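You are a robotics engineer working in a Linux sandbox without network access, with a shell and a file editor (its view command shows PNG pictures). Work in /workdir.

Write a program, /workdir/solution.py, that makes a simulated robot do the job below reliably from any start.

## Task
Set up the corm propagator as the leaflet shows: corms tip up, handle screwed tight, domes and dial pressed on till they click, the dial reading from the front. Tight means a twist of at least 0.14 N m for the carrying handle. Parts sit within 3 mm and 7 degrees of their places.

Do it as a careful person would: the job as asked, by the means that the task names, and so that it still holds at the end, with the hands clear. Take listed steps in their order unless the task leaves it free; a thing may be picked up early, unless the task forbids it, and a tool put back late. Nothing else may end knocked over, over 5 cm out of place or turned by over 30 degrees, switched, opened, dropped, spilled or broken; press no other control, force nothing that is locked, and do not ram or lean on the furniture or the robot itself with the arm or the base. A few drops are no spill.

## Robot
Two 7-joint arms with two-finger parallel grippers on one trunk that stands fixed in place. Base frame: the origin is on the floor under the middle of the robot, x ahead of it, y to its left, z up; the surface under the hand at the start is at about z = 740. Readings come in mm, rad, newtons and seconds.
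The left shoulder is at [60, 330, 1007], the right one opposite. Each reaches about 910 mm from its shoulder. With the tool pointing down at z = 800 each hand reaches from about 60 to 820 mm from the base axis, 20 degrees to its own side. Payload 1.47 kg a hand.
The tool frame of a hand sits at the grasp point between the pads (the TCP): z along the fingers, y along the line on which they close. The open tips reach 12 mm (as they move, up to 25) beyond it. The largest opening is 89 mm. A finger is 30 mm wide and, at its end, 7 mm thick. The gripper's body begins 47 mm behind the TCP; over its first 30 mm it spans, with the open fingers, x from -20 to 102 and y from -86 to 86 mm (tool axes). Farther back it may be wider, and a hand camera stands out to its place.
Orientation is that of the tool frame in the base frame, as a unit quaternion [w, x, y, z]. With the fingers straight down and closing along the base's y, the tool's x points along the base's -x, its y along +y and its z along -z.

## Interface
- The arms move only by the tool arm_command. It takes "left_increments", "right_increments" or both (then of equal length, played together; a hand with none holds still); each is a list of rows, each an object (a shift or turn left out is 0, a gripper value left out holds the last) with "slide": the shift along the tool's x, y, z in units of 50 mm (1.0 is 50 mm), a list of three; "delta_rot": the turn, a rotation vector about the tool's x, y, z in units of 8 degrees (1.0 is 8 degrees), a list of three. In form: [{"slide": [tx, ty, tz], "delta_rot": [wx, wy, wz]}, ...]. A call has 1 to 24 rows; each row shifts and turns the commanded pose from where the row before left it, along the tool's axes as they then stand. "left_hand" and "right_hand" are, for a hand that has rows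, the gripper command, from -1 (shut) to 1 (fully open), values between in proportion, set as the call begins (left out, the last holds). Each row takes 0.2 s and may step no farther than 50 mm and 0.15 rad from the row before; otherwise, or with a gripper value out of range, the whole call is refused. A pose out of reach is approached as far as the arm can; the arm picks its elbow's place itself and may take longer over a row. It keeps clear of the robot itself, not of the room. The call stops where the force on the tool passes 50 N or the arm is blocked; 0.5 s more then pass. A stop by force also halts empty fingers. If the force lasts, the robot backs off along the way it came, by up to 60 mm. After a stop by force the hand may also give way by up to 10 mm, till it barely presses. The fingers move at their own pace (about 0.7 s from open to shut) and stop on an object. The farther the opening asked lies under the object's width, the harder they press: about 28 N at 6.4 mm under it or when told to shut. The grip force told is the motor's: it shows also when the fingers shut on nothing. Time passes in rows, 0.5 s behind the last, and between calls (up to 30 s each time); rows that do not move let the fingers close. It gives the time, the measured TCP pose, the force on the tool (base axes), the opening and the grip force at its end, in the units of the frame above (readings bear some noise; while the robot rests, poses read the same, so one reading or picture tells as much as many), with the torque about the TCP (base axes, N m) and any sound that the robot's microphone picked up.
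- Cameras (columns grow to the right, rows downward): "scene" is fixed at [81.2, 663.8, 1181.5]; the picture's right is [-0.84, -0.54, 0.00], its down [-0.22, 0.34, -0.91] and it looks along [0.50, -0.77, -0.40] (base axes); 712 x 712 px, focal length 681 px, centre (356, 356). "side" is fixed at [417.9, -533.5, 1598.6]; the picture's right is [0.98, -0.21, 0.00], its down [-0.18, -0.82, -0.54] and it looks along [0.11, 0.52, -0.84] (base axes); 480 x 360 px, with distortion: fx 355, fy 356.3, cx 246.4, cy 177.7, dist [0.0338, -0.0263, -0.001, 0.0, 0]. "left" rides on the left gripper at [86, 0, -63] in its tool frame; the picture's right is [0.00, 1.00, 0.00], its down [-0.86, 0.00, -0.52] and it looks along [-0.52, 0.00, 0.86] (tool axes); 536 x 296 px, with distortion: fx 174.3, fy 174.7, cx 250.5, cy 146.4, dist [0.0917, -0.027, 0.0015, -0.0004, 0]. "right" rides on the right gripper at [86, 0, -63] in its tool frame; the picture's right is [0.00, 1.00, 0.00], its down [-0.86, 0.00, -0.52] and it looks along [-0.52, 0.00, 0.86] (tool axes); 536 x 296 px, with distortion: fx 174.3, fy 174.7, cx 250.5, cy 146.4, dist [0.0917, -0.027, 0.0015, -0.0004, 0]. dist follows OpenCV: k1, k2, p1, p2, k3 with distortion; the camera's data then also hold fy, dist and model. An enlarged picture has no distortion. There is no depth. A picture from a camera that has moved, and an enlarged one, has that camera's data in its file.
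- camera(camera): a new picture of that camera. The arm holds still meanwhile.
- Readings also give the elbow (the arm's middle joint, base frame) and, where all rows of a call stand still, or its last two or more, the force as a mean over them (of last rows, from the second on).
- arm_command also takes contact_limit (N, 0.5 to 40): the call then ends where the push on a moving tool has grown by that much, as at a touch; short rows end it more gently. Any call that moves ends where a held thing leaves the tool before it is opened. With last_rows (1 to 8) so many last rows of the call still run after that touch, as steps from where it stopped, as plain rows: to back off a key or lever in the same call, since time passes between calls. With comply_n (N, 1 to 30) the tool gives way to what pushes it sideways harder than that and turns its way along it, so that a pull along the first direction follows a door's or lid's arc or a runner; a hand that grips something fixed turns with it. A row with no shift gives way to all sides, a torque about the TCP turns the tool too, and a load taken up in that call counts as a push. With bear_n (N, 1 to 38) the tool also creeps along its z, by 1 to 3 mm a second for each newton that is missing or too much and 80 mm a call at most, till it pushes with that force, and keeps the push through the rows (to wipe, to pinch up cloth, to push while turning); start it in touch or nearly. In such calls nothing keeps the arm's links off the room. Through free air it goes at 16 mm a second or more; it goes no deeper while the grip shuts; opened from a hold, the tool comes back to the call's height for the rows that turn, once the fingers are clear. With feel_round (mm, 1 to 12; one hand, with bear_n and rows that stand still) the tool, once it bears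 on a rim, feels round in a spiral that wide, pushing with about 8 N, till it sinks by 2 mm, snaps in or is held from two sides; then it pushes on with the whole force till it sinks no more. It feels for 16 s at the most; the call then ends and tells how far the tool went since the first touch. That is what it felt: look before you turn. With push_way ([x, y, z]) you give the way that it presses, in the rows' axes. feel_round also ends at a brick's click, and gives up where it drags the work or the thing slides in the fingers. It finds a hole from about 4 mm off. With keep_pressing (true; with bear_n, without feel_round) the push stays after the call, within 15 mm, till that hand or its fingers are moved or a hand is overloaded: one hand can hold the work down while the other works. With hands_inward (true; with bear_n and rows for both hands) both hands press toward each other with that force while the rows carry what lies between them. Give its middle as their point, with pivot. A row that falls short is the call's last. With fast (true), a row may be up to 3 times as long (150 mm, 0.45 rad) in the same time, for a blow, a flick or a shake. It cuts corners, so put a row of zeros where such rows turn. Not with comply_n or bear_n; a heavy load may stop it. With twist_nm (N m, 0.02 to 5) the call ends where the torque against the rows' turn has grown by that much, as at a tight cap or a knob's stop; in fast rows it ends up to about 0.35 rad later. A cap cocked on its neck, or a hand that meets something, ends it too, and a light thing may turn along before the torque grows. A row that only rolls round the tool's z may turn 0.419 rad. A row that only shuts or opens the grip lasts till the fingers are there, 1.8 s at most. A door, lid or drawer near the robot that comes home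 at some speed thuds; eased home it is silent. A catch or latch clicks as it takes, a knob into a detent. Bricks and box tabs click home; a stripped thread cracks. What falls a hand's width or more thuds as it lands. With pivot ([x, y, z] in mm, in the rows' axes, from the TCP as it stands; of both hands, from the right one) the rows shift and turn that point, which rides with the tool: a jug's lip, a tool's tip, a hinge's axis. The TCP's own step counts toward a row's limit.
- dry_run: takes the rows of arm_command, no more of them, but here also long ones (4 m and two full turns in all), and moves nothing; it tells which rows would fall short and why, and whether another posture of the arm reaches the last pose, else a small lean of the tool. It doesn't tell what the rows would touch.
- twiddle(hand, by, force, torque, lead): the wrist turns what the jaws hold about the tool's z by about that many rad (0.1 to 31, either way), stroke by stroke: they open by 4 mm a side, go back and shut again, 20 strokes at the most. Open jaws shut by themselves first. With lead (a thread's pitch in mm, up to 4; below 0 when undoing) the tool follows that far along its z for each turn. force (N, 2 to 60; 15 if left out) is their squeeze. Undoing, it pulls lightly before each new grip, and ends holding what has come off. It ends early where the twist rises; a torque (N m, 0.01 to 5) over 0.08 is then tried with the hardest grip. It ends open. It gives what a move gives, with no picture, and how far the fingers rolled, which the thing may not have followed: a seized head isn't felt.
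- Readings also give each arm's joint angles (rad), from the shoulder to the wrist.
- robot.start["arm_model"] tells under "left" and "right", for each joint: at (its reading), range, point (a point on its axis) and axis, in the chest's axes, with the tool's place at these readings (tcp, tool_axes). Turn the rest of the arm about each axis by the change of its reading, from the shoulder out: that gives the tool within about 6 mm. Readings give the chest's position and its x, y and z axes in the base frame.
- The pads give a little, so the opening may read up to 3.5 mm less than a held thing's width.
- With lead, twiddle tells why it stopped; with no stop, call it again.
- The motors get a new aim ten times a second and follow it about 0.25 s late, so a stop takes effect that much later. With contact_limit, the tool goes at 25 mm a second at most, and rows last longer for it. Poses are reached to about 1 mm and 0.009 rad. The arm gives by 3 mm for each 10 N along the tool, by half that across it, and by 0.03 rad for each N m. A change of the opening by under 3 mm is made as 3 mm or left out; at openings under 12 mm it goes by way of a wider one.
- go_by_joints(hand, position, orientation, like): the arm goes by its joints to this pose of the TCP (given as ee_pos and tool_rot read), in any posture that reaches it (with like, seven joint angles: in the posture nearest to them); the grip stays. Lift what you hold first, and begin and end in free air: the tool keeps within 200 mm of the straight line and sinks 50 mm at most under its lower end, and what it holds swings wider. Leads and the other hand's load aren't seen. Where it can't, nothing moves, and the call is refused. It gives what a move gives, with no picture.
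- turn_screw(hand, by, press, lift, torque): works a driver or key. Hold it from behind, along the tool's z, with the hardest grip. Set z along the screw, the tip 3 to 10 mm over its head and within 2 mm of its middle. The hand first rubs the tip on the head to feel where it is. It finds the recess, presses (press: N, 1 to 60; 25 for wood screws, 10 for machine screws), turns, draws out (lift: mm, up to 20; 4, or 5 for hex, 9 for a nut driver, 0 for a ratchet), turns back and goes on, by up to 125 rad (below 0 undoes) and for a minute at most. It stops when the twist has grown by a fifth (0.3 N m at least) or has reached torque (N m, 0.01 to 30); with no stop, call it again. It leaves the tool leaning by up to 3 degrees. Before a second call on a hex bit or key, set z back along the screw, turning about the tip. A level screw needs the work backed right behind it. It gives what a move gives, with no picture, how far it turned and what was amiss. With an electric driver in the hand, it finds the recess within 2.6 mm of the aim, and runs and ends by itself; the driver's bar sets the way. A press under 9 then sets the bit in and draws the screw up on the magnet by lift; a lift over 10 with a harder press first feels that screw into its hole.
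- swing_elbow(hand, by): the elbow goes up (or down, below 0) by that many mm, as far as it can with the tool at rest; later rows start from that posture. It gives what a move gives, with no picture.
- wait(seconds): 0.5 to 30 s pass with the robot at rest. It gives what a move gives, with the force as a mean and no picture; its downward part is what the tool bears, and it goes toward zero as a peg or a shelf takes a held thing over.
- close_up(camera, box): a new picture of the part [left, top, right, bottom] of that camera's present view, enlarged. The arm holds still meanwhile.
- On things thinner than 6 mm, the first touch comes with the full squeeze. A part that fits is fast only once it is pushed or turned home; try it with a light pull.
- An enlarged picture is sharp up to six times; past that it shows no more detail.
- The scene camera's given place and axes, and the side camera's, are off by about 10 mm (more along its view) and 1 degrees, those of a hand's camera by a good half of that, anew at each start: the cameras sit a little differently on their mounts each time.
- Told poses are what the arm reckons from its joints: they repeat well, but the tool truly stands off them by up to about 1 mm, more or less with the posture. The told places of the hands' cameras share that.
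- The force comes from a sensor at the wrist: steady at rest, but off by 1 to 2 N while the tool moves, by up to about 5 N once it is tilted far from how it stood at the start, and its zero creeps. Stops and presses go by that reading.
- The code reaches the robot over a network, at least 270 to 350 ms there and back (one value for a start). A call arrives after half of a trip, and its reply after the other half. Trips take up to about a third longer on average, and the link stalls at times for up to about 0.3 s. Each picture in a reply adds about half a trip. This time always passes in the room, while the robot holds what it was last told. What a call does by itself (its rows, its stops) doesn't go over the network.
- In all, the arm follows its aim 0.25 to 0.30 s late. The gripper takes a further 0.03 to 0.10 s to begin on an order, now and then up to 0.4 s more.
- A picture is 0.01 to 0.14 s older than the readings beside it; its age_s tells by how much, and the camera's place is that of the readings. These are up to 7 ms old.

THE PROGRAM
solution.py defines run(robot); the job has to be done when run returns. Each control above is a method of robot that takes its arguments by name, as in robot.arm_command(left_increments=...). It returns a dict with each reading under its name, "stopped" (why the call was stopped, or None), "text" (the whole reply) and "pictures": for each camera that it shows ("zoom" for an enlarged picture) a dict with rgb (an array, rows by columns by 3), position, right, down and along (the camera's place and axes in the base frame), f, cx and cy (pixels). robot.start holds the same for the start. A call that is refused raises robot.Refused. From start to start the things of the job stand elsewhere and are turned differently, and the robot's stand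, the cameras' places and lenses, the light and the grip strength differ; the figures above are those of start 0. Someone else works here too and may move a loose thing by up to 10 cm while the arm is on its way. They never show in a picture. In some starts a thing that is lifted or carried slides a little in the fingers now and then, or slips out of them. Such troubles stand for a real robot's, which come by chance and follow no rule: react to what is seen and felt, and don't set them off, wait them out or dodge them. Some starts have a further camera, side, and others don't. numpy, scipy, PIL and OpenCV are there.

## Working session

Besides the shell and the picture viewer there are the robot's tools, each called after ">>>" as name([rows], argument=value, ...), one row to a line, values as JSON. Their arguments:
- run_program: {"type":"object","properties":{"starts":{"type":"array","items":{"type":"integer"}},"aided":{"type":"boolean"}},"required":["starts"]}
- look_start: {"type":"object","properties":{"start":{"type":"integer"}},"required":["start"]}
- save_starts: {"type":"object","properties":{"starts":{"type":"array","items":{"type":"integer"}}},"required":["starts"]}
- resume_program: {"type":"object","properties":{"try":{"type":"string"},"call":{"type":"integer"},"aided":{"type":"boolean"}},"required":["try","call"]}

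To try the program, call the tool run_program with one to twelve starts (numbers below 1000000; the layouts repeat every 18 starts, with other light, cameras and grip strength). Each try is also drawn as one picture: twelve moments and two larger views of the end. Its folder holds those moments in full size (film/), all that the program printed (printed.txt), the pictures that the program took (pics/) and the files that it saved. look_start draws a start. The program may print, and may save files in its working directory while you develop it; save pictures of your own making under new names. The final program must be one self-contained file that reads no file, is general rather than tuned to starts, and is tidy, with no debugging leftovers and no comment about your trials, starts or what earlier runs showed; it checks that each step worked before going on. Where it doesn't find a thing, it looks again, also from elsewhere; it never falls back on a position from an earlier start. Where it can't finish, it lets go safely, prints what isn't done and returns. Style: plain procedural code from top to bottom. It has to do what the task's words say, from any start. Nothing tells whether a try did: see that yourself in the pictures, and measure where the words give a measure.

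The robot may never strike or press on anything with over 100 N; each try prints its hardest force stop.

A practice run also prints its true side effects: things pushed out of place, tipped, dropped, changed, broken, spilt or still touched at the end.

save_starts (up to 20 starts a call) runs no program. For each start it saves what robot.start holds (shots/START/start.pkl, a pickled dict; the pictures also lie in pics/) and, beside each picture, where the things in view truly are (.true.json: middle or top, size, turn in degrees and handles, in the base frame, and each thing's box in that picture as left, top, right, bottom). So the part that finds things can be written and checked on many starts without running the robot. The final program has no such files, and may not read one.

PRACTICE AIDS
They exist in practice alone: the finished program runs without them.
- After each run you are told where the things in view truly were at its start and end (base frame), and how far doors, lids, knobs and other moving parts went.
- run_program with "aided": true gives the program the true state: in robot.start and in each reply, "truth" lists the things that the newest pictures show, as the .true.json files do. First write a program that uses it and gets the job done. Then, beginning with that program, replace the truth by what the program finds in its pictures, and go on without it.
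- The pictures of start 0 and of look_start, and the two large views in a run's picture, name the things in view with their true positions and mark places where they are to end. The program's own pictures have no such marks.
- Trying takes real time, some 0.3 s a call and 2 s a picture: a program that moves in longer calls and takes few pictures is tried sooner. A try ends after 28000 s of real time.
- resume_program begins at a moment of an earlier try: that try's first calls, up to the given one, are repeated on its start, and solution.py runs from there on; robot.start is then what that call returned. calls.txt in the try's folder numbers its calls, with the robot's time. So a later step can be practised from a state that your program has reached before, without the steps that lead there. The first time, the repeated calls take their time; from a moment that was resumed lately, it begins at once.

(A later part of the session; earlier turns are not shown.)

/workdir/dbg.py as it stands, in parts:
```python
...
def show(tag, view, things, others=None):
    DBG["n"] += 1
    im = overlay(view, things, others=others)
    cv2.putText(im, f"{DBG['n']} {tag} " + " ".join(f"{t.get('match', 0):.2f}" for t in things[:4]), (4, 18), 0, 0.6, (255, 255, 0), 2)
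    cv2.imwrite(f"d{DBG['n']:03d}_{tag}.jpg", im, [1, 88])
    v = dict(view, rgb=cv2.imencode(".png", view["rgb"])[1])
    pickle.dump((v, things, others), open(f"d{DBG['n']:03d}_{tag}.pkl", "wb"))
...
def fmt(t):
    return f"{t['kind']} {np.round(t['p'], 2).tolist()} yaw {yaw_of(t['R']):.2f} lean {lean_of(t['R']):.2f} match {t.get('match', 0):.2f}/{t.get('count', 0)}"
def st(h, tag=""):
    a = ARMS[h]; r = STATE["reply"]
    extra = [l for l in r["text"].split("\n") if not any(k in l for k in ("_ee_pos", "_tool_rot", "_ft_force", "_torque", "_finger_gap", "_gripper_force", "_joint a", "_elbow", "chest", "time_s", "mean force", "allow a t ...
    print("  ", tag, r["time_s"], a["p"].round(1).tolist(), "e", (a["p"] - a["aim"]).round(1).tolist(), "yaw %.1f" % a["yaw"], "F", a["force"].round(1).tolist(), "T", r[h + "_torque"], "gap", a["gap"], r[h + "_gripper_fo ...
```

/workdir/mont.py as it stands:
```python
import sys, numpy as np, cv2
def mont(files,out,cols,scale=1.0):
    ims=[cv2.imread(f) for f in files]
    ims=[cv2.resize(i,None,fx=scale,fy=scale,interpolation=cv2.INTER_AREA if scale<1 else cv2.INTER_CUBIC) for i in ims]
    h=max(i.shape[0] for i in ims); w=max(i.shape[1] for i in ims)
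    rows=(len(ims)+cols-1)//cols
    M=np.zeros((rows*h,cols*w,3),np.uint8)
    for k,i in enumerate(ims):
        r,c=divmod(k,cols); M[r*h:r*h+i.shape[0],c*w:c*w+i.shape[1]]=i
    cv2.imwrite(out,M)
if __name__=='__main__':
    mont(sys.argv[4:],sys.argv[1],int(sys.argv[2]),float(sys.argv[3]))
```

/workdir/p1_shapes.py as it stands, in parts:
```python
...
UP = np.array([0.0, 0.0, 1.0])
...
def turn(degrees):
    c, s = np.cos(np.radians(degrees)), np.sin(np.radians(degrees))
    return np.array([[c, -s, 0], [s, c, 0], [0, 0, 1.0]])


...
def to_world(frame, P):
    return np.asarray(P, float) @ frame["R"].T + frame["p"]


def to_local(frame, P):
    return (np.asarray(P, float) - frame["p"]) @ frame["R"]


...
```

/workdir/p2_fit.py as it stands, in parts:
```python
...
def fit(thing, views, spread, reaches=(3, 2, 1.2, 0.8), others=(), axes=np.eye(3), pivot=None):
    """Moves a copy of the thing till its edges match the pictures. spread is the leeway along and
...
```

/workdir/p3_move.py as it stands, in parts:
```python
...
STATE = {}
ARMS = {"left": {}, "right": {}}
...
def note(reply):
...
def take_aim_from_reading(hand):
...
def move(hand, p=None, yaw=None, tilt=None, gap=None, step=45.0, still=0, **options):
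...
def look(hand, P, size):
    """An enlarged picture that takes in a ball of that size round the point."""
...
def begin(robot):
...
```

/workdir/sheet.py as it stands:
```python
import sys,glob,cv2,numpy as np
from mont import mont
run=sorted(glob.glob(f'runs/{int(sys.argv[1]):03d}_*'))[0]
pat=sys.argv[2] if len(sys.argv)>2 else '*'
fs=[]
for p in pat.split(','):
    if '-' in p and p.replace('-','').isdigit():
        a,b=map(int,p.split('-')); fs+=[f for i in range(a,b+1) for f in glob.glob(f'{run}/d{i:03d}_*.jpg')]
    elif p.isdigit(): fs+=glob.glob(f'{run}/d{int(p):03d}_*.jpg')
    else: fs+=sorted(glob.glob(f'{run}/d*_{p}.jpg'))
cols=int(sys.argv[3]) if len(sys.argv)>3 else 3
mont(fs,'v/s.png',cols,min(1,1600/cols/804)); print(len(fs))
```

View /workdir/v/s.png

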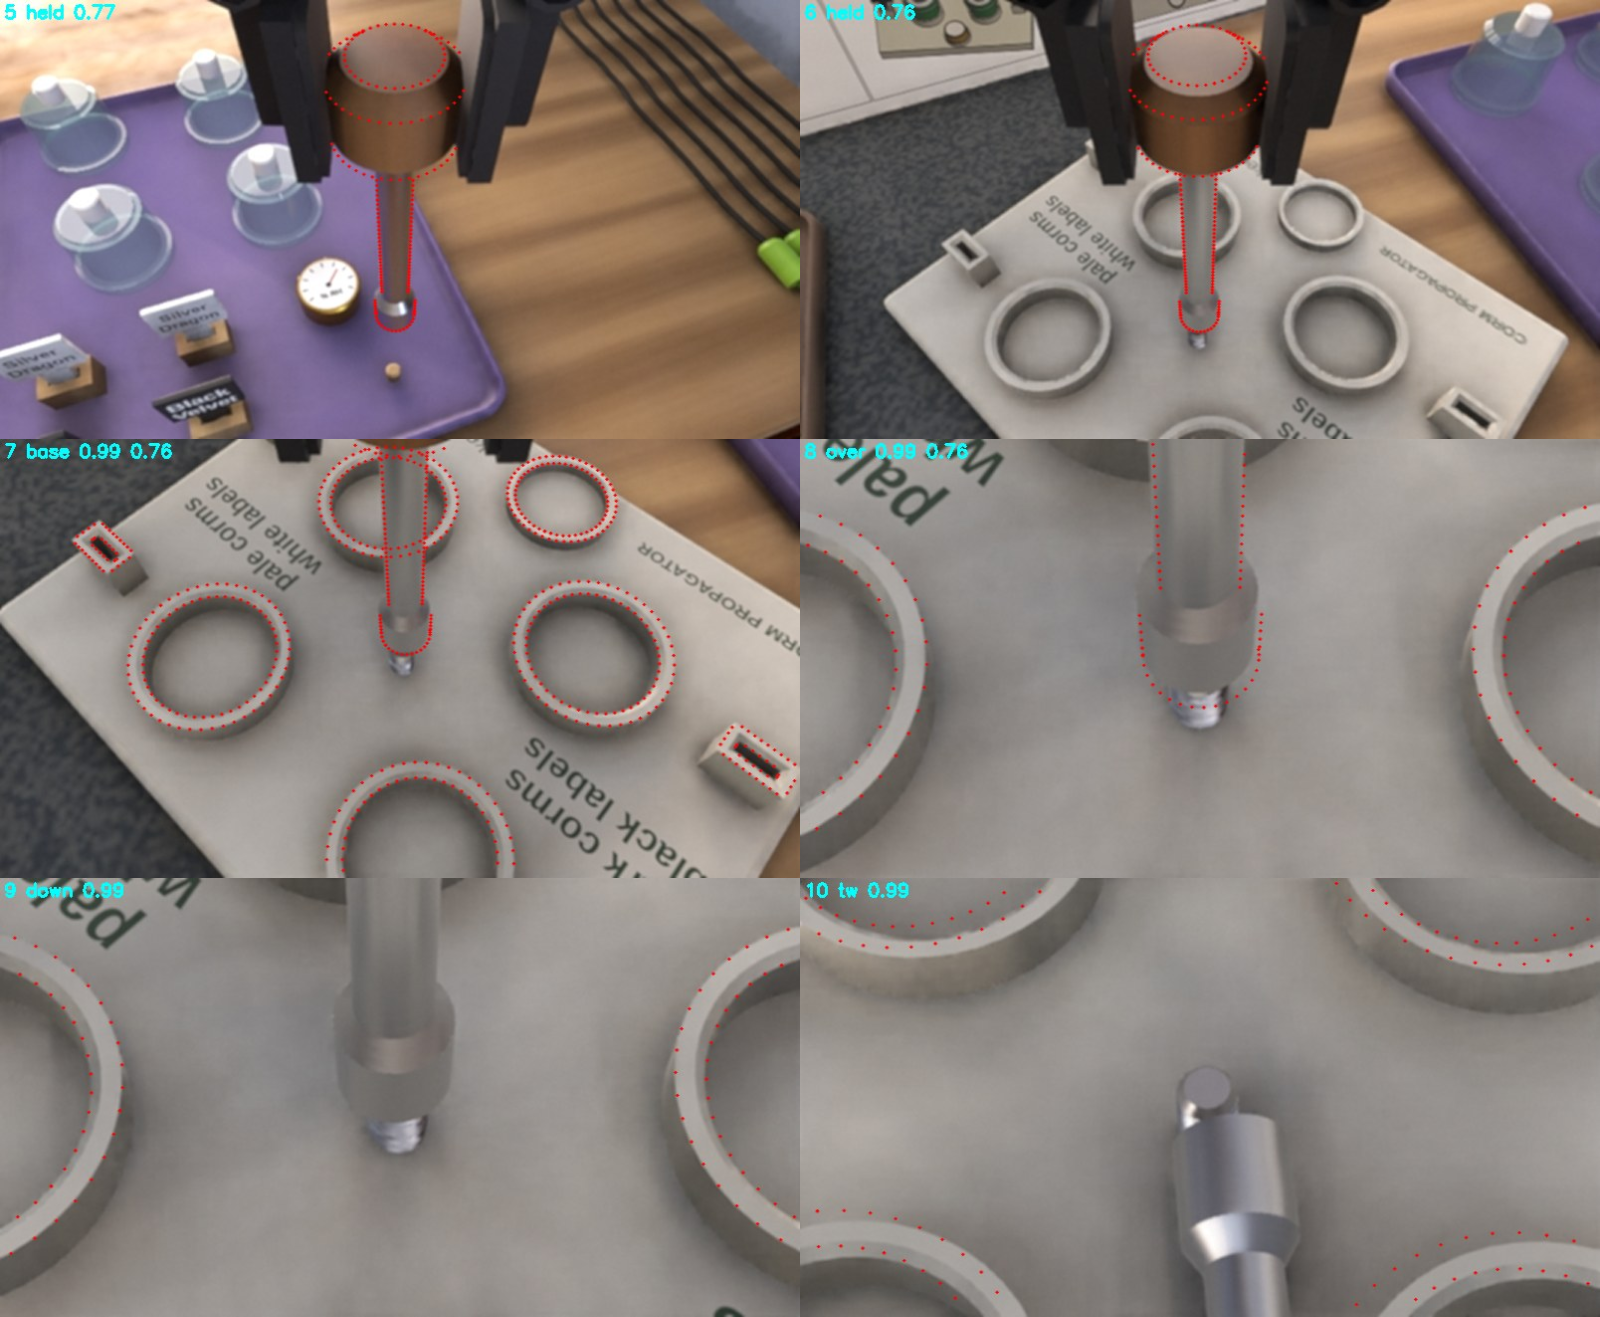

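```bash
cd /workdir && cat >> p3_move.py <<'EOF'


def settle(hand, p, within=0.4):
    """Goes to p and trims the aim till the measured pose is there."""
    arm, p = ARMS[hand], np.array(p, float)
    move(hand, p)
    for attempt in range(4):
        miss = p - arm["p"]
        if np.linalg.norm(miss * (1, 1, 0.5)) < within + 0.1 * attempt:
            break
        arm["aim"] = p - miss * (1.0 if attempt == 0 else 0.7)
        move(hand, p)
EOF
cat > x2.py <<'EOF'


def calibrate(hand, base):
    arm = ARMS[hand]
    view = look(hand, to_world(arm, (0, 0, 0)), 70)
    for rnd in range(2):
        frame = view["hands"][0]
        base = fit(base, [view], (10, 10, 10, 1, 1, 3), (8, 5, 3, 2, 1.2, .8) if rnd == 0 else (2, 1.2, .8))
        level = Rot.align_vectors([UP], [base["R"][:, 2]])[0].as_matrix()
        view = dict(view, R=level @ view["R"])
        base = dict(base, p=view["p"] + level @ (base["p"] - view["p"]), R=level @ base["R"])
        fingers = fit(frame, [view], (8, 8, 8, 0, 0, 1), (8, 5, 3, 2, 1.2, .8) if rnd == 0 else (1.2, .8), axes=frame["R"])
        arm["mount"] = {"p": to_local(fingers, view["p"]), "R": fingers["R"].T @ view["R"]}
        old = view
        view = dict(view, p=to_world(frame, arm["mount"]["p"]), R=frame["R"] @ arm["mount"]["R"])
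        base = dict(base, p=to_world(view, to_local(old, base["p"])), R=view["R"] @ old["R"].T @ base["R"])
    show("cal", view, [base, frame])
    print(hand, arm["mount"]["p"].round(2), (arm["mount"]["p"] - arm["told_mount"]["p"]).round(2), fmt(base))
    return base


def run(robot):
    begin(robot)
    base = {"kind": "base", "p": np.array([571., -11.7, 740]), "R": turn(28)}
    move("left", [430, 330, 1000], 15)
    h = "right"; arm = ARMS[h]
    move(h, [500, -15, 850], 0, 0)
    base = calibrate(h, base)
    handle = {"kind": "handle", "p": np.array([458., -383, 744]), "R": turn(0)}
    move(h, [458, -383, 930], -30); st(h)
    v = look(h, handle["p"] + [0, 0, 70], 150)
    handle = fit(handle, [v], (8, 8, 1, 0, 0, 0), (8, 5, 3, 2, 1, .8)); show("handle", v, [handle]); print(fmt(handle))
    move(h, gap=50)
    settle(h, handle["p"] + [0, 0, 93 + 24]); st(h)
    v = look(h, handle["p"] + [0, 0, 55], 130)
    handle = fit(handle, [v], (3, 3, 0.3, 0, 0, 0)); show("handle", v, [handle]); print(fmt(handle), to_local(v["hands"][0], handle["p"]))
    move(h, gap=0); st(h, "shut")
    v = look(h, handle["p"] + [0, 0, 55], 130)
    handle = fit(handle, [v], (3, 3, 0.3, 0, 0, 0)); show("handle", v, [handle]); print(fmt(handle), to_local(v["hands"][0], handle["p"]))
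    foot = to_local(v["hands"][0], handle["p"])
    move(h, arm["aim"] + [0, 0, 70], step=15); st(h, "lift")
    move(h, base["p"] + [0, 0, 45 + 117], 10); st(h)
    held = dict(handle, p=to_world(arm, foot))
    v = look(h, base["p"] + [0, 0, 25], 140)
    b = fit(base, [v], (2, 2, 2, .2, .2, 1), others=[held]); show("base", v, [b, held]); print(fmt(b))
    settle(h, arm["p"] + b["p"] + [0, 0, 31] - to_world(arm, foot)); st(h, "over")
    v = look(h, base["p"] + [0, 0, 30], 30); show("over", v, [b, dict(held, p=to_world(arm, foot))])
    move(h, arm["aim"] - [0, 0, 14], contact_limit=3, step=1); st(h, "down")
    print("foot", to_world(arm, foot) - b["p"])
    v = look(h, base["p"] + [0, 0, 25], 30); show("down", v, [b, dict(held, p=to_world(arm, foot))])
    for i in range(6):
        move(h, yaw=arm["yaw"] - 50, bear_n=4, twist_nm=0.1); st(h, "roll"); print("foot", (to_world(arm, foot) - b["p"]).round(2))
    v = look(h, base["p"] + [0, 0, 25], 30); show("rolled", v, [b, dict(held, p=to_world(arm, foot))])
    move(h, arm["aim"] + [0, 0, 4], contact_limit=2, step=1); st(h, "pull")
    v = look(h, base["p"] + [0, 0, 25], 30); show("pulled", v, [b, dict(held, p=to_world(arm, foot))])
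EOF
cat p1_shapes.py p2_fit.py dbg.py p3_move.py x2.py > solution.py
```

```text
(no output)
```

>>> run_program(starts=[0], aided=true)

```text
start 0: the program ran to its end; ended at 49 s after 30 calls; force stops 0; side effects: prop handle is still touched; picture: runs/008_start0/film.png
truly, at the start (base frame, mm): propagator base middle [578.0, -25.0, 756.0], turned 28.0 degrees; green cup middle [578.0, 317.0, 762.0], turned -90.0 degrees; dark corm middle [487.0, 350.0, 761.0], turned -90.0 degrees; black corm label middle [460.0, -235.0, 769.0], turned -90.0 degrees; green cup middle [578.0, 227.0, 762.0], turned -90.0 degrees; pale corm middle [486.0, 298.0, 761.0], turned -90.0 degrees; white corm label middle [503.0, -235.0, 769.0], turned -90.0 degrees; green cup middle [661.0, 316.0, 762.0], turned -90.0 degrees; dark corm middle [486.0, 194.0, 761.0], turned -90.0 degrees; black corm label middle [460.0, -300.0, 769.0], turned -90.0 degrees; green cup middle [684.0, 238.0, 762.0], turned -108.0 degrees; pale corm middle [486.0, 246.0, 761.0], turned -90.0 degrees; white corm label middle [503.0, -300.0, 769.0], turned -90.0 degrees; clear dome middle [577.0, -265.0, 770.0], turned -90.0 degrees; clear dome middle [577.0, -355.0, 770.0], turned -90.0 degrees; clear dome middle [675.0, -248.0, 770.0], turned -169.0 degrees
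truly, at the end (base frame, mm): propagator base middle [578.0, -25.0, 756.0], turned 28.0 degrees; green cup middle [578.0, 317.0, 762.0], turned -90.0 degrees; dark corm middle [487.0, 350.0, 761.0], turned -90.0 degrees; black corm label middle [460.0, -235.0, 769.0], turned -90.0 degrees; green cup middle [578.0, 227.0, 762.0], turned -90.0 degrees; pale corm middle [486.0, 298.0, 761.0], turned -90.0 degrees; white corm label middle [503.0, -235.0, 769.0], turned -90.0 degrees; green cup middle [661.0, 316.0, 762.0], turned -90.0 degrees; dark corm middle [486.0, 194.0, 761.0], turned -90.0 degrees; black corm label middle [460.0, -300.0, 769.0], turned -90.0 degrees; green cup middle [684.0, 238.0, 762.0], turned -108.0 degrees; pale corm middle [486.0, 246.0, 761.0], turned -90.0 degrees; white corm label middle [503.0, -300.0, 769.0], turned -90.0 degrees; clear dome middle [577.0, -265.0, 770.0], turned -90.0 degrees; clear dome middle [577.0, -355.0, 770.0], turned -90.0 degrees; clear dome middle [675.0, -248.0, 770.0], turned -169.0 degrees
.5117754 ]
   lift 18.7 [455.3, -384.1, 931.6] e [-0.2, 0.1, 0.2] yaw -30.0 F [-0.2, -0.2, -0.8] T [0.02, -0.03, 0.0] gap 29.6 27.7 j3,7 -0.763 -2.585 None []
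    21.8 [571.8, -10.1, 901.6] e [0.1, 0.6, -0.4] yaw 10.0 F [0.2, -0.1, -0.5] T [0.0, 0.02, 0.0] gap 29.6 28.1 j3,7 -0.454 -2.911 None []
base [571.93, -10.91, 740.45] yaw 27.61 lean 0.02 match 0.99/455
   over 27.0 [570.7, -11.1, 888.3] e [-0.3, -0.2, 0.3] yaw 10.0 F [-0.2, 0.0, -0.5] T [0.0, -0.03, 0.0] gap 29.6 27.9 j3,7 -0.445 -2.915 None []
   down 30.5 [570.9, -11.2, 879.0] e [0.0, 0.0, 0.0] yaw 9.8 F [-0.2, 0.3, -1.3] T [-0.01, 0.0, 0.0] gap 29.6 27.7 j3,7 -0.438 -2.918 stopped in row 10 (right hand): the force on the tool changed by as much as was asked; the commanded pose now lies on the row's line, as far along as the tool got ["stopped in row 10 (right hand): the force on the tool changed by as much as was asked; the commanded pose now lies on the row's line, as far along as the tool got"]
foot [-0.32158154 -0.34937264 22.03678601]
   roll 33.8 [571.1, -10.4, 879.0] e [0.0, 0.0, 0.0] yaw -40.0 F [-2.6, -0.9, 4.4] T [-0.05, 0.06, 0.02] gap 29.6 27.7 j3,7 -0.55 -2.091 None []
foot [-0.5  -0.34 22.04]
   roll 36.1 [571.3, -10.3, 878.7] e [0.0, 0.0, 0.0] yaw -89.8 F [1.5, 0.7, 2.8] T [-0.03, 0.09, 0.01] gap 29.6 27.7 j3,7 -0.665 -1.267 None []
foot [-1.12 -0.43 21.74]
   roll 38.5 [571.7, -10.6, 878.2] e [0.0, 0.0, 0.0] yaw -140.0 F [0.8, 1.7, 3.2] T [-0.06, 0.08, 0.03] gap 29.6 27.7 j3,7 -0.78 -0.443 None []
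foot [-1.68 -0.12 21.24]
   roll 40.9 [571.8, -11.1, 878.0] e [0.0, 0.0, 0.0] yaw -190.0 F [1.3, 0.3, 3.0] T [0.03, -0.11, 0.04] gap 29.6 27.4 j3,7 -0.894 0.374 None []
foot [-1.07  1.11 21.05]
   roll 43.2 [571.5, -11.5, 877.8] e [0.0, 0.0, 0.0] yaw -239.9 F [1.5, -0.2, 2.9] T [0.1, -0.17, 0.02] gap 29.6 27.9 j3,7 -1.007 1.196 None []
foot [-0.58  0.94 20.84]
   roll 45.6 [571.1, -11.6, 877.5] e [0.0, 0.0, 0.0] yaw -290.0 F [-0.4, -0.8, 3.8] T [-0.04, 0.04, 0.02] gap 29.6 28.0 j3,7 -1.112 2.023 None []
foot [ 0.16  0.23 20.54]
   pull 47.8 [571.0, -11.5, 877.5] e [0.0, 0.0, 0.0] yaw -290.1 F [0.1, -0.2, -0.2] T [-0.06, -0.03, -0.02] gap 29.6 27.7 j3,7 -1.112 2.025 stopped in row 4 (right hand): the force on the tool changed by as much as was asked; the commanded pose now lies on the row's line, as far along as the tool got ["stopped in row 4 (right hand): the force on the tool changed by as much as was asked; the commanded pose now lies on the row's line, as far along as the tool got"]
```

```bash
cd /workdir && head -12 runs/008_start0/printed.txt | cut -c1-250; python3 sheet.py 8 2-9 2
```

```text
right [ 90.96   0.5  -63.13] [ 4.38 -0.83 -0.16] base [571.74, -10.73, 740.0] yaw 27.60 lean 0.00 match 0.94/555
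    8.6 [457.5, -382.3, 930.3] e [-0.5, 0.7, 0.3] yaw -30.0 F [-0.3, 0.2, 0.1] T [-0.03, -0.05, 0.0] gap 88.8 0.1 j3,7 -0.777 -2.581 None []
handle [455.54, -384.21, 744.39] yaw 0.00 lean 0.00 match 0.78/202
    14.0 [455.6, -383.9, 861.4] e [0.1, 0.3, 0.0] yaw -30.0 F [-0.2, 0.0, -0.2] T [0.0, -0.02, 0.0] gap 49.9 0.0 j3,7 -0.84 -2.674 None []
handle [455.05, -384.29, 744.62] yaw 0.00 lean 0.00 match 0.79/213 [ -1.00557612  -0.57482005 116.59539663]
   shut 16.2 [455.8, -383.9, 861.5] e [0.3, 0.3, 0.1] yaw -30.0 F [0.1, 0.2, 0.0] T [0.01, -0.03, -0.01] gap 29.6 27.7 j3,7 -0.84 -2.674 None []
handle [455.0, -384.15, 744.81] yaw 0.00 lean 0.00 match 0.75/182 [ -0.87631913  -0.66605378 116.5117754 ]
   lift 18.7 [455.3, -384.1, 931.6] e [-0.2, 0.1, 0.2] yaw -30.0 F [-0.2, -0.2, -0.8] T [0.02, -0.03, 0.0] gap 29.6 27.7 j3,7 -0.763 -2.585 None []
    21.8 [571.8, -10.1, 901.6] e [0.1, 0.6, -0.4] yaw 10.0 F [0.2, -0.1, -0.5] T [0.0, 0.02, 0.0] gap 29.6 28.1 j3,7 -0.454 -2.911 None []
base [571.93, -10.91, 740.45] yaw 27.61 lean 0.02 match 0.99/455
   over 27.0 [570.7, -11.1, 888.3] e [-0.3, -0.2, 0.3] yaw 10.0 F [-0.2, 0.0, -0.5] T [0.0, -0.03, 0.0] gap 29.6 27.9 j3,7 -0.445 -2.915 None []
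   down 30.5 [570.9, -11.2, 879.0] e [0.0, 0.0, 0.0] yaw 9.8 F [-0.2, 0.3, -1.3] T [-0.01, 0.0, 0.0] gap 29.6 27.7 j3,7 -0.438 -2.918 stopped in row 10 (right hand): the force on the tool changed by as much as was asked; the commanded pose now lies o
8
```

View /workdir/v/s.png

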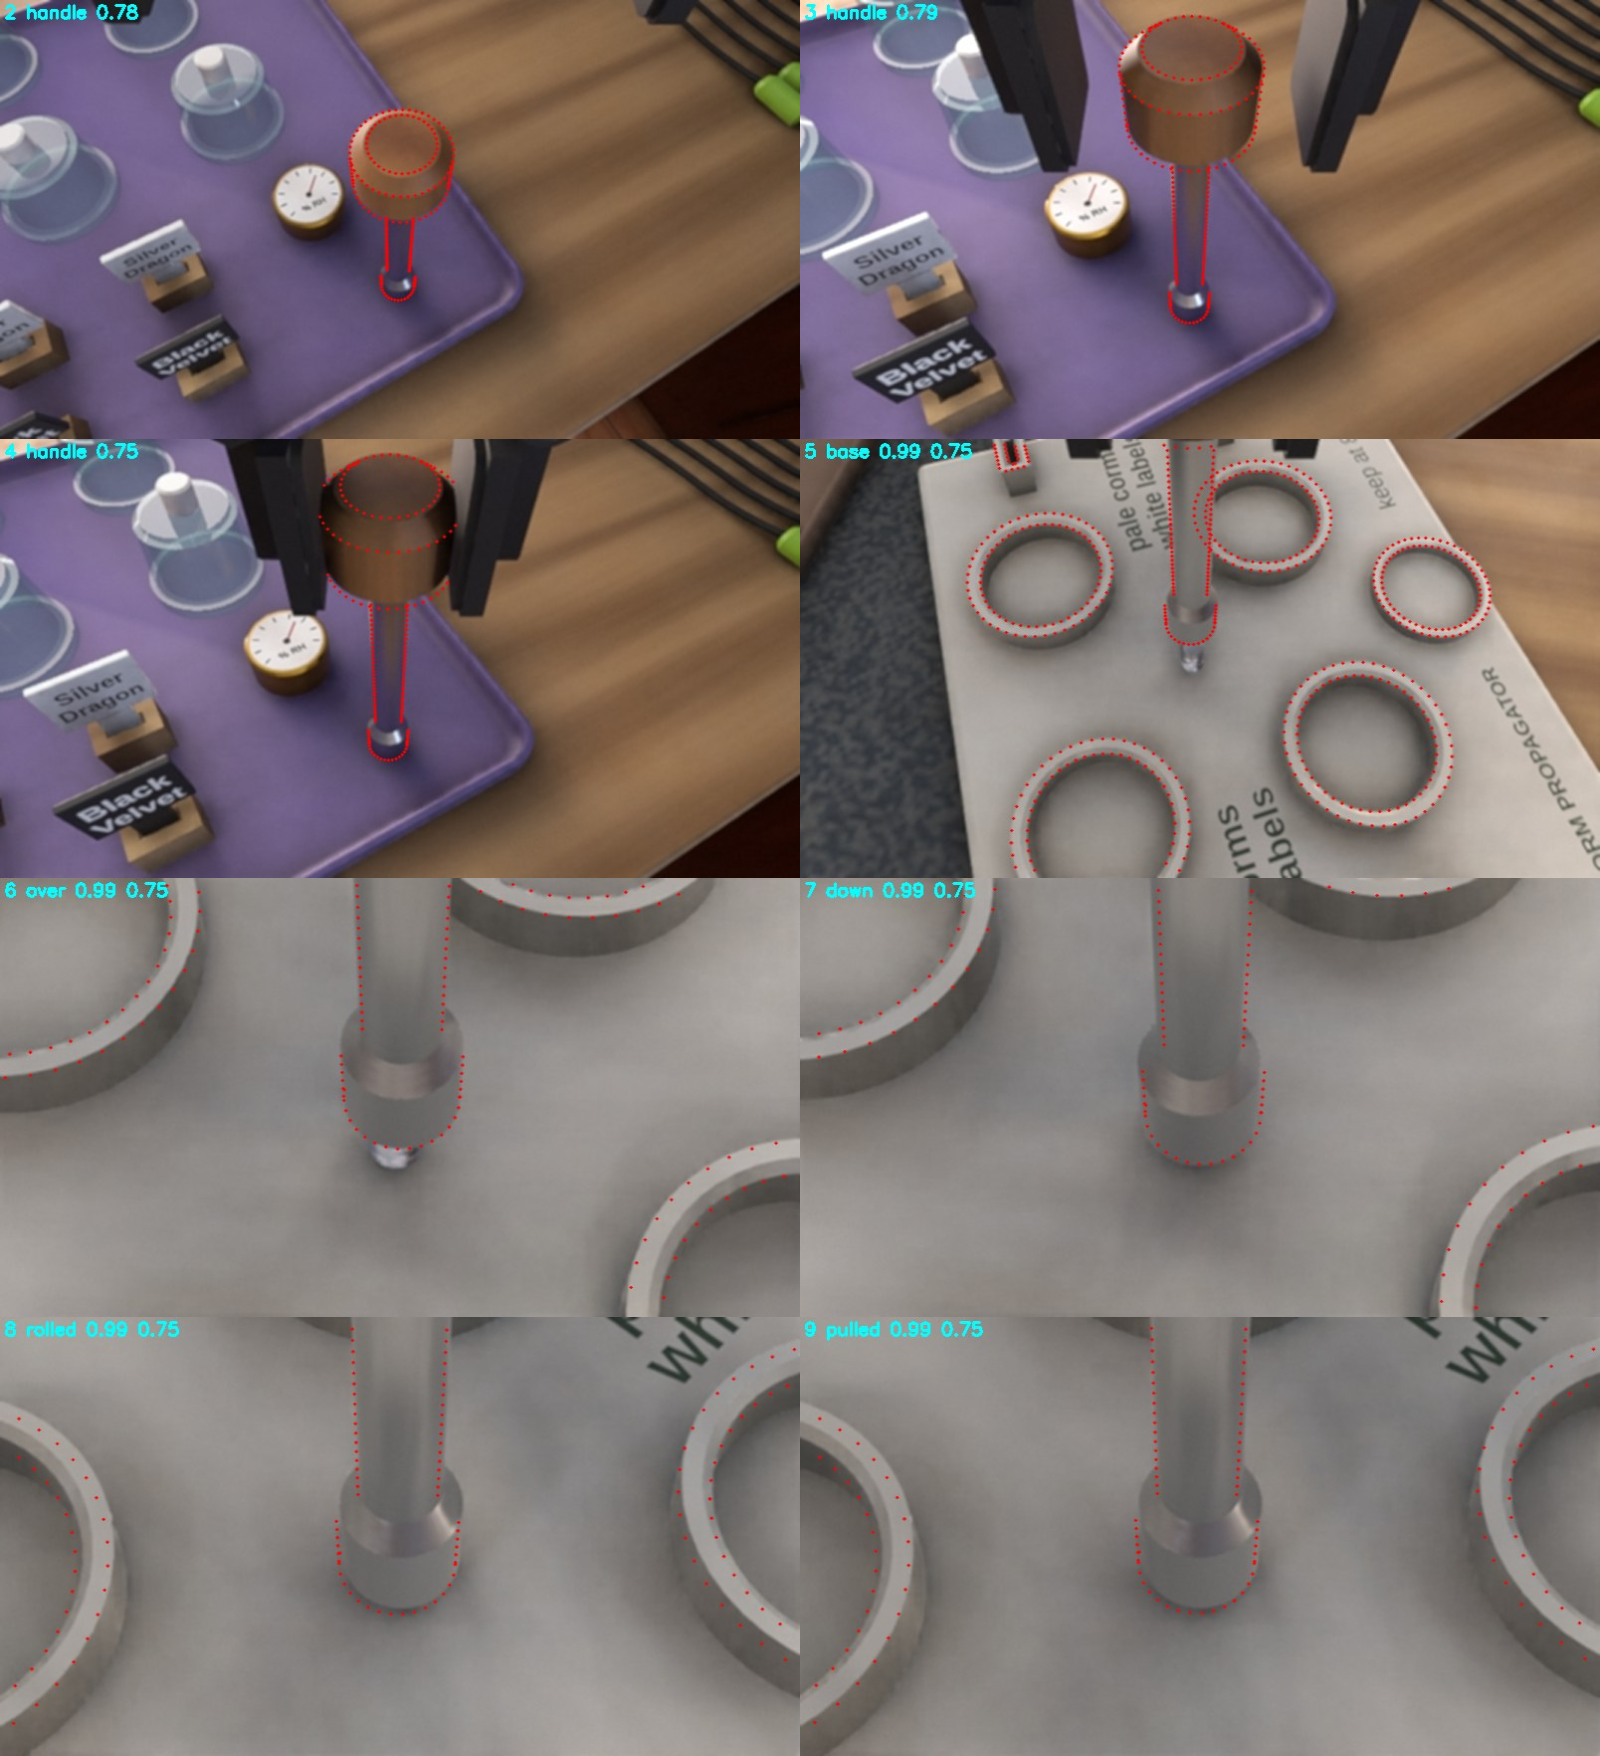

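```bash
cd /workdir && cat > x3.py <<'EOF'


def run(robot):
    STATE["robot"] = robot
    note(robot.start)
    h = "right"; arm = ARMS[h]
    arm["yaw"] = -290
    take_aim_from_reading(h)
    for i in range(4):
        r = note(robot.twiddle(hand=h, by=12, force=15, torque=0.22, lead=1.5)); take_aim_from_reading(h); st(h, "twiddle")
        print(r["text"][-400:])
        p = robot.close_up(camera="scene", box=[220, 280, 440, 500])
        if r["stopped"]: break
EOF
cat p1_shapes.py p2_fit.py dbg.py p3_move.py x3.py > solution.py
```

```text
(no output)
```

>>> resume_program(try="008_start0", call=30, aided=true)

```text
start 0: the program ran to its end; ended at 143 s after 4 calls; force stops 0; side effects: none; picture: runs/009_start0/film.png
truly, at the start (base frame, mm): propagator base middle [578.0, -25.0, 756.0], turned 28.0 degrees; green cup middle [578.0, 317.0, 762.0], turned -90.0 degrees; dark corm middle [487.0, 350.0, 761.0], turned -90.0 degrees; black corm label middle [460.0, -235.0, 769.0], turned -90.0 degrees; green cup middle [578.0, 227.0, 762.0], turned -90.0 degrees; pale corm middle [486.0, 298.0, 761.0], turned -90.0 degrees; white corm label middle [503.0, -235.0, 769.0], turned -90.0 degrees; green cup middle [661.0, 316.0, 762.0], turned -90.0 degrees; dark corm middle [486.0, 194.0, 761.0], turned -90.0 degrees; black corm label middle [460.0, -300.0, 769.0], turned -90.0 degrees; green cup middle [684.0, 238.0, 762.0], turned -108.0 degrees; pale corm middle [486.0, 246.0, 761.0], turned -90.0 degrees; white corm label middle [503.0, -300.0, 769.0], turned -90.0 degrees; clear dome middle [577.0, -265.0, 770.0], turned -90.0 degrees; clear dome middle [577.0, -355.0, 770.0], turned -90.0 degrees; clear dome middle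 [675.0, -248.0, 770.0], turned -169.0 degrees
truly, at the end (base frame, mm): propagator base middle [576.0, -26.0, 756.0], turned 22.0 degrees; green cup middle [578.0, 317.0, 762.0], turned -90.0 degrees; dark corm middle [487.0, 350.0, 761.0], turned -90.0 degrees; black corm label middle [460.0, -235.0, 769.0], turned -90.0 degrees; green cup middle [578.0, 227.0, 762.0], turned -90.0 degrees; pale corm middle [486.0, 298.0, 761.0], turned -90.0 degrees; white corm label middle [503.0, -235.0, 769.0], turned -90.0 degrees; green cup middle [661.0, 316.0, 762.0], turned -90.0 degrees; dark corm middle [486.0, 194.0, 761.0], turned -90.0 degrees; black corm label middle [460.0, -300.0, 769.0], turned -90.0 degrees; green cup middle [684.0, 238.0, 762.0], turned -108.0 degrees; pale corm middle [486.0, 246.0, 761.0], turned -90.0 degrees; white corm label middle [503.0, -300.0, 769.0], turned -90.0 degrees; clear dome middle [577.0, -265.0, 770.0], turned -90.0 degrees; clear dome middle [577.0, -355.0, 770.0], turned -90.0 degrees; clear dome middle [675.0, -248.0, 770.0], turned -169.0 degrees
   twiddle 97.1 [571.2, -11.2, 875.3] e [0.0, 0.0, 0.0] yaw -257.9 F [0.1, 0.0, 0.1] T [0.0, 0.01, 0.0] gap 44.0 0.0 j3,7 -0.386 1.77 None ['fingers rolled: 12.008', 'strokes: 5']
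, -0.005]
right_ft_force: [0.1, 0.0, 0.1]
right_mean force: [-0.09, -0.01, 0.05]
right_torque: [0.0, 0.01, 0.0]
right_finger_gap: 44.0
right_gripper_force: 0.0
right_joint angles: [0.86, 0.571, -0.386, 1.564, 0.241, 1.065, 1.77]
right_elbow: [205.0, -191.9, 1227.0]
chest position: [-0.1, -0.0, 1006.9]
chest axes: [[1.0, 0.0, 0.0], [0.0, 1.0, 0.0], [0.0, 0.0, 1.0]]
fingers rolled: 12.008
strokes: 5
   twiddle 142.5 [571.5, -11.0, 874.4] e [0.0, 0.0, 0.0] yaw -175.3 F [-0.1, 0.1, 0.2] T [-0.02, -0.03, 0.0] gap 44.0 0.0 j3,7 0.012 0.48 the twist at the wrist rose to the torque asked for ['fingers rolled: 7.54', 'strokes: 5', 'stopped: the twist at the wrist rose to the torque asked for']
-0.14, 0.1, 0.16]
right_torque: [-0.02, -0.03, 0.0]
right_finger_gap: 44.0
right_gripper_force: 0.0
right_joint angles: [0.548, 0.548, 0.012, 1.557, -0.007, 1.058, 0.48]
right_elbow: [228.3, -226.9, 1229.9]
chest position: [-0.1, -0.0, 1006.9]
chest axes: [[1.0, 0.0, 0.0], [0.0, 1.0, 0.0], [0.0, 0.0, 1.0]]
fingers rolled: 7.54
strokes: 5
stopped: the twist at the wrist rose to the torque asked for
```

```bash
cd /workdir && tail -7 runs/009_start0/calls.txt; cat > x3.py <<'EOF'


def run(robot):
    STATE["robot"] = robot
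    note(robot.start)
    h = "right"; arm = ARMS[h]
    arm["yaw"] = -175
    take_aim_from_reading(h)
    move(h, yaw=-10); st(h)
    move(h, gap=0); st(h, "shut")
    for i in range(5):
        move(h, arm["aim"] + [0, 0, 1.5], still=3); st(h, "up")
    move(h, arm["aim"] + [-20, 0, 0], yaw=-120, still=3); st(h, "turned")
    robot.camera(camera="scene")
    move(h, arm["aim"] + [-50, 0, 0], still=3, step=10); st(h, "moved")
    for i in range(5):
        move(h, arm["aim"] - [0, 0, 1.5], still=3); st(h, "down")
    move(h, gap=60); st(h)
    move(h, arm["aim"] + [0, 0, 60]); st(h)
EOF
cat p1_shapes.py p2_fit.py dbg.py p3_move.py x3.py > solution.py
```

```text
28 45.9 s close_up
29 47.8 s arm_command
30 48.2 s close_up
31 97.1 s twiddle
32 97.5 s close_up
33 142.5 s twiddle
34 142.8 s close_up
```

>>> resume_program(try="009_start0", call=34, aided=true)

```text
start 0: the program ran to its end; ended at 177 s after 17 calls; force stops 0; side effects: none; picture: runs/010_start0/film.png
truly, at the start (base frame, mm): propagator base middle [578.0, -25.0, 756.0], turned 28.0 degrees; green cup middle [578.0, 317.0, 762.0], turned -90.0 degrees; dark corm middle [487.0, 350.0, 761.0], turned -90.0 degrees; black corm label middle [460.0, -235.0, 769.0], turned -90.0 degrees; green cup middle [578.0, 227.0, 762.0], turned -90.0 degrees; pale corm middle [486.0, 298.0, 761.0], turned -90.0 degrees; white corm label middle [503.0, -235.0, 769.0], turned -90.0 degrees; green cup middle [661.0, 316.0, 762.0], turned -90.0 degrees; dark corm middle [486.0, 194.0, 761.0], turned -90.0 degrees; black corm label middle [460.0, -300.0, 769.0], turned -90.0 degrees; green cup middle [684.0, 238.0, 762.0], turned -108.0 degrees; pale corm middle [486.0, 246.0,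 761.0], turned -90.0 degrees; white corm label middle [503.0, -300.0, 769.0], turned -90.0 degrees; clear dome middle [577.0, -265.0, 770.0], turned -90.0 degrees; clear dome middle [577.0, -355.0, 770.0], turned -90.0 degrees; clear dome middle [675.0, -248.0, 770.0], turned -169.0 degrees
truly, at the end (base frame, mm): propagator base middle [487.0, -12.0, 756.0], turned -88.0 degrees; green cup middle [578.0, 317.0, 762.0], turned -90.0 degrees; dark corm middle [487.0, 350.0, 761.0], turned -90.0 degrees; black corm label middle [460.0, -235.0, 769.0], turned -90.0 degrees; green cup middle [578.0, 227.0, 762.0], turned -90.0 degrees; pale corm middle [486.0, 298.0, 761.0], turned -90.0 degrees; white corm label middle [503.0, -235.0, 769.0], turned -90.0 degrees; green cup middle [661.0, 316.0, 762.0], turned -90.0 degrees; dark corm middle [486.0, 194.0, 761.0], turned -90.0 degrees; black corm label middle [460.0, -300.0, 769.0], turned -90.0 degrees; green cup middle [684.0, 238.0, 762.0], turned -108.0 degrees; pale corm middle [486.0, 246.0, 761.0], turned -90.0 degrees; white corm label middle [503.0, -300.0, 769.0], turned -90.0 degrees; clear dome middle [577.0, -265.0, 770.0], turned -90.0 degrees; clear dome middle [577.0, -355.0, 770.0], turned -90.0 degrees; clear dome middle [675.0, -248.0, 770.0], turned -169.0 degrees
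    148.1 [571.3, -11.4, 874.8] e [0.1, -0.5, 0.5] yaw -10.0 F [0.1, 0.4, 0.2] T [-0.04, 0.03, 0.0] gap 44.0 0.1 j3,7 0.525 -2.203 None []
   shut 149.7 [571.1, -11.5, 874.6] e [-0.1, -0.6, 0.3] yaw -10.0 F [0.0, 0.1, 0.4] T [-0.02, -0.01, 0.0] gap 29.6 28.1 j3,7 0.524 -2.199 None []
   up 151.4 [571.0, -11.5, 874.6] e [-0.2, -0.6, -1.2] yaw -10.0 F [0.4, 0.5, -2.4] T [-0.02, -0.02, -0.01] gap 29.6 28.4 j3,7 0.524 -2.199 None []
   up 153.1 [570.8, -11.8, 874.6] e [-0.4, -0.9, -2.7] yaw -10.0 F [0.3, 0.2, -7.1] T [0.02, -0.03, 0.03] gap 29.6 27.9 j3,7 0.525 -2.201 None []
   up 154.8 [572.1, -11.2, 876.0] e [0.9, -0.3, -2.8] yaw -10.0 F [-0.2, 0.1, -8.4] T [0.08, 0.0, 0.0] gap 29.6 28.1 j3,7 0.525 -2.204 None []
   up 156.7 [572.0, -11.3, 877.3] e [0.8, -0.4, -3.0] yaw -10.0 F [0.0, 0.1, -8.6] T [0.08, 0.02, 0.0] gap 29.6 28.3 j3,7 0.527 -2.204 None []
   up 158.3 [571.4, -10.8, 879.1] e [0.2, 0.1, -2.7] yaw -10.0 F [0.0, 0.2, -8.5] T [0.07, 0.02, 0.0] gap 29.6 28.0 j3,7 0.527 -2.204 None []
   turned 162.7 [551.2, -11.3, 881.2] e [0.0, -0.4, -0.6] yaw -120.0 F [-0.3, 0.1, -8.3] T [0.0, -0.17, 0.01] gap 29.6 27.4 j3,7 0.216 -0.393 None []
   moved 165.7 [501.2, -11.0, 881.3] e [-0.0, -0.1, -0.5] yaw -120.0 F [-0.1, 0.2, -8.2] T [-0.03, -0.14, 0.0] gap 29.6 27.7 j3,7 0.241 -0.347 None []
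   down 167.4 [501.4, -11.0, 879.5] e [0.2, -0.1, -0.8] yaw -120.0 F [-0.1, 0.0, -8.1] T [-0.01, -0.13, 0.0] gap 29.6 27.7 j3,7 0.241 -0.347 None []
   down 169.2 [501.1, -11.1, 878.9] e [-0.1, -0.2, 0.1] yaw -120.0 F [-0.1, 0.3, -8.2] T [-0.05, -0.15, 0.0] gap 29.6 28.1 j3,7 0.241 -0.347 None []
   down 170.9 [501.3, -11.0, 877.3] e [0.1, -0.1, 0.0] yaw -120.0 F [0.0, 0.5, -8.2] T [-0.08, -0.12, 0.01] gap 29.6 27.9 j3,7 0.241 -0.347 None []
   down 172.6 [501.4, -11.3, 875.5] e [0.2, -0.4, -0.3] yaw -120.0 F [0.0, 0.2, -8.2] T [-0.03, -0.13, 0.0] gap 29.6 27.8 j3,7 0.239 -0.346 None []
   down 174.3 [501.7, -11.3, 874.7] e [0.5, -0.4, 0.4] yaw -120.0 F [0.3, 0.2, -5.7] T [0.02, -0.14, 0.01] gap 29.6 27.9 j3,7 0.241 -0.347 None []
    175.9 [501.4, -11.3, 874.4] e [0.2, -0.4, 0.1] yaw -120.0 F [0.0, 0.4, 0.2] T [-0.06, -0.02, 0.0] gap 60.5 0.0 j3,7 0.241 -0.347 None []
    177.3 [500.7, -11.5, 934.4] e [-0.5, -0.6, 0.1] yaw -120.0 F [0.3, 0.2, 0.1] T [-0.04, 0.03, 0.0] gap 60.5 0.1 j3,7 0.251 -0.363 None []
```

```bash
cd /workdir && ls runs && tail -5 runs/010_start0/calls.txt
```

```text
002_start0
003_start0
004_start0
005_start0
006_start0
007_start0
008_start0
009_start0
010_start0
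47 170.9 s arm_command
48 172.6 s arm_command
49 174.3 s arm_command
50 175.9 s arm_command
51 177.3 s arm_command
```

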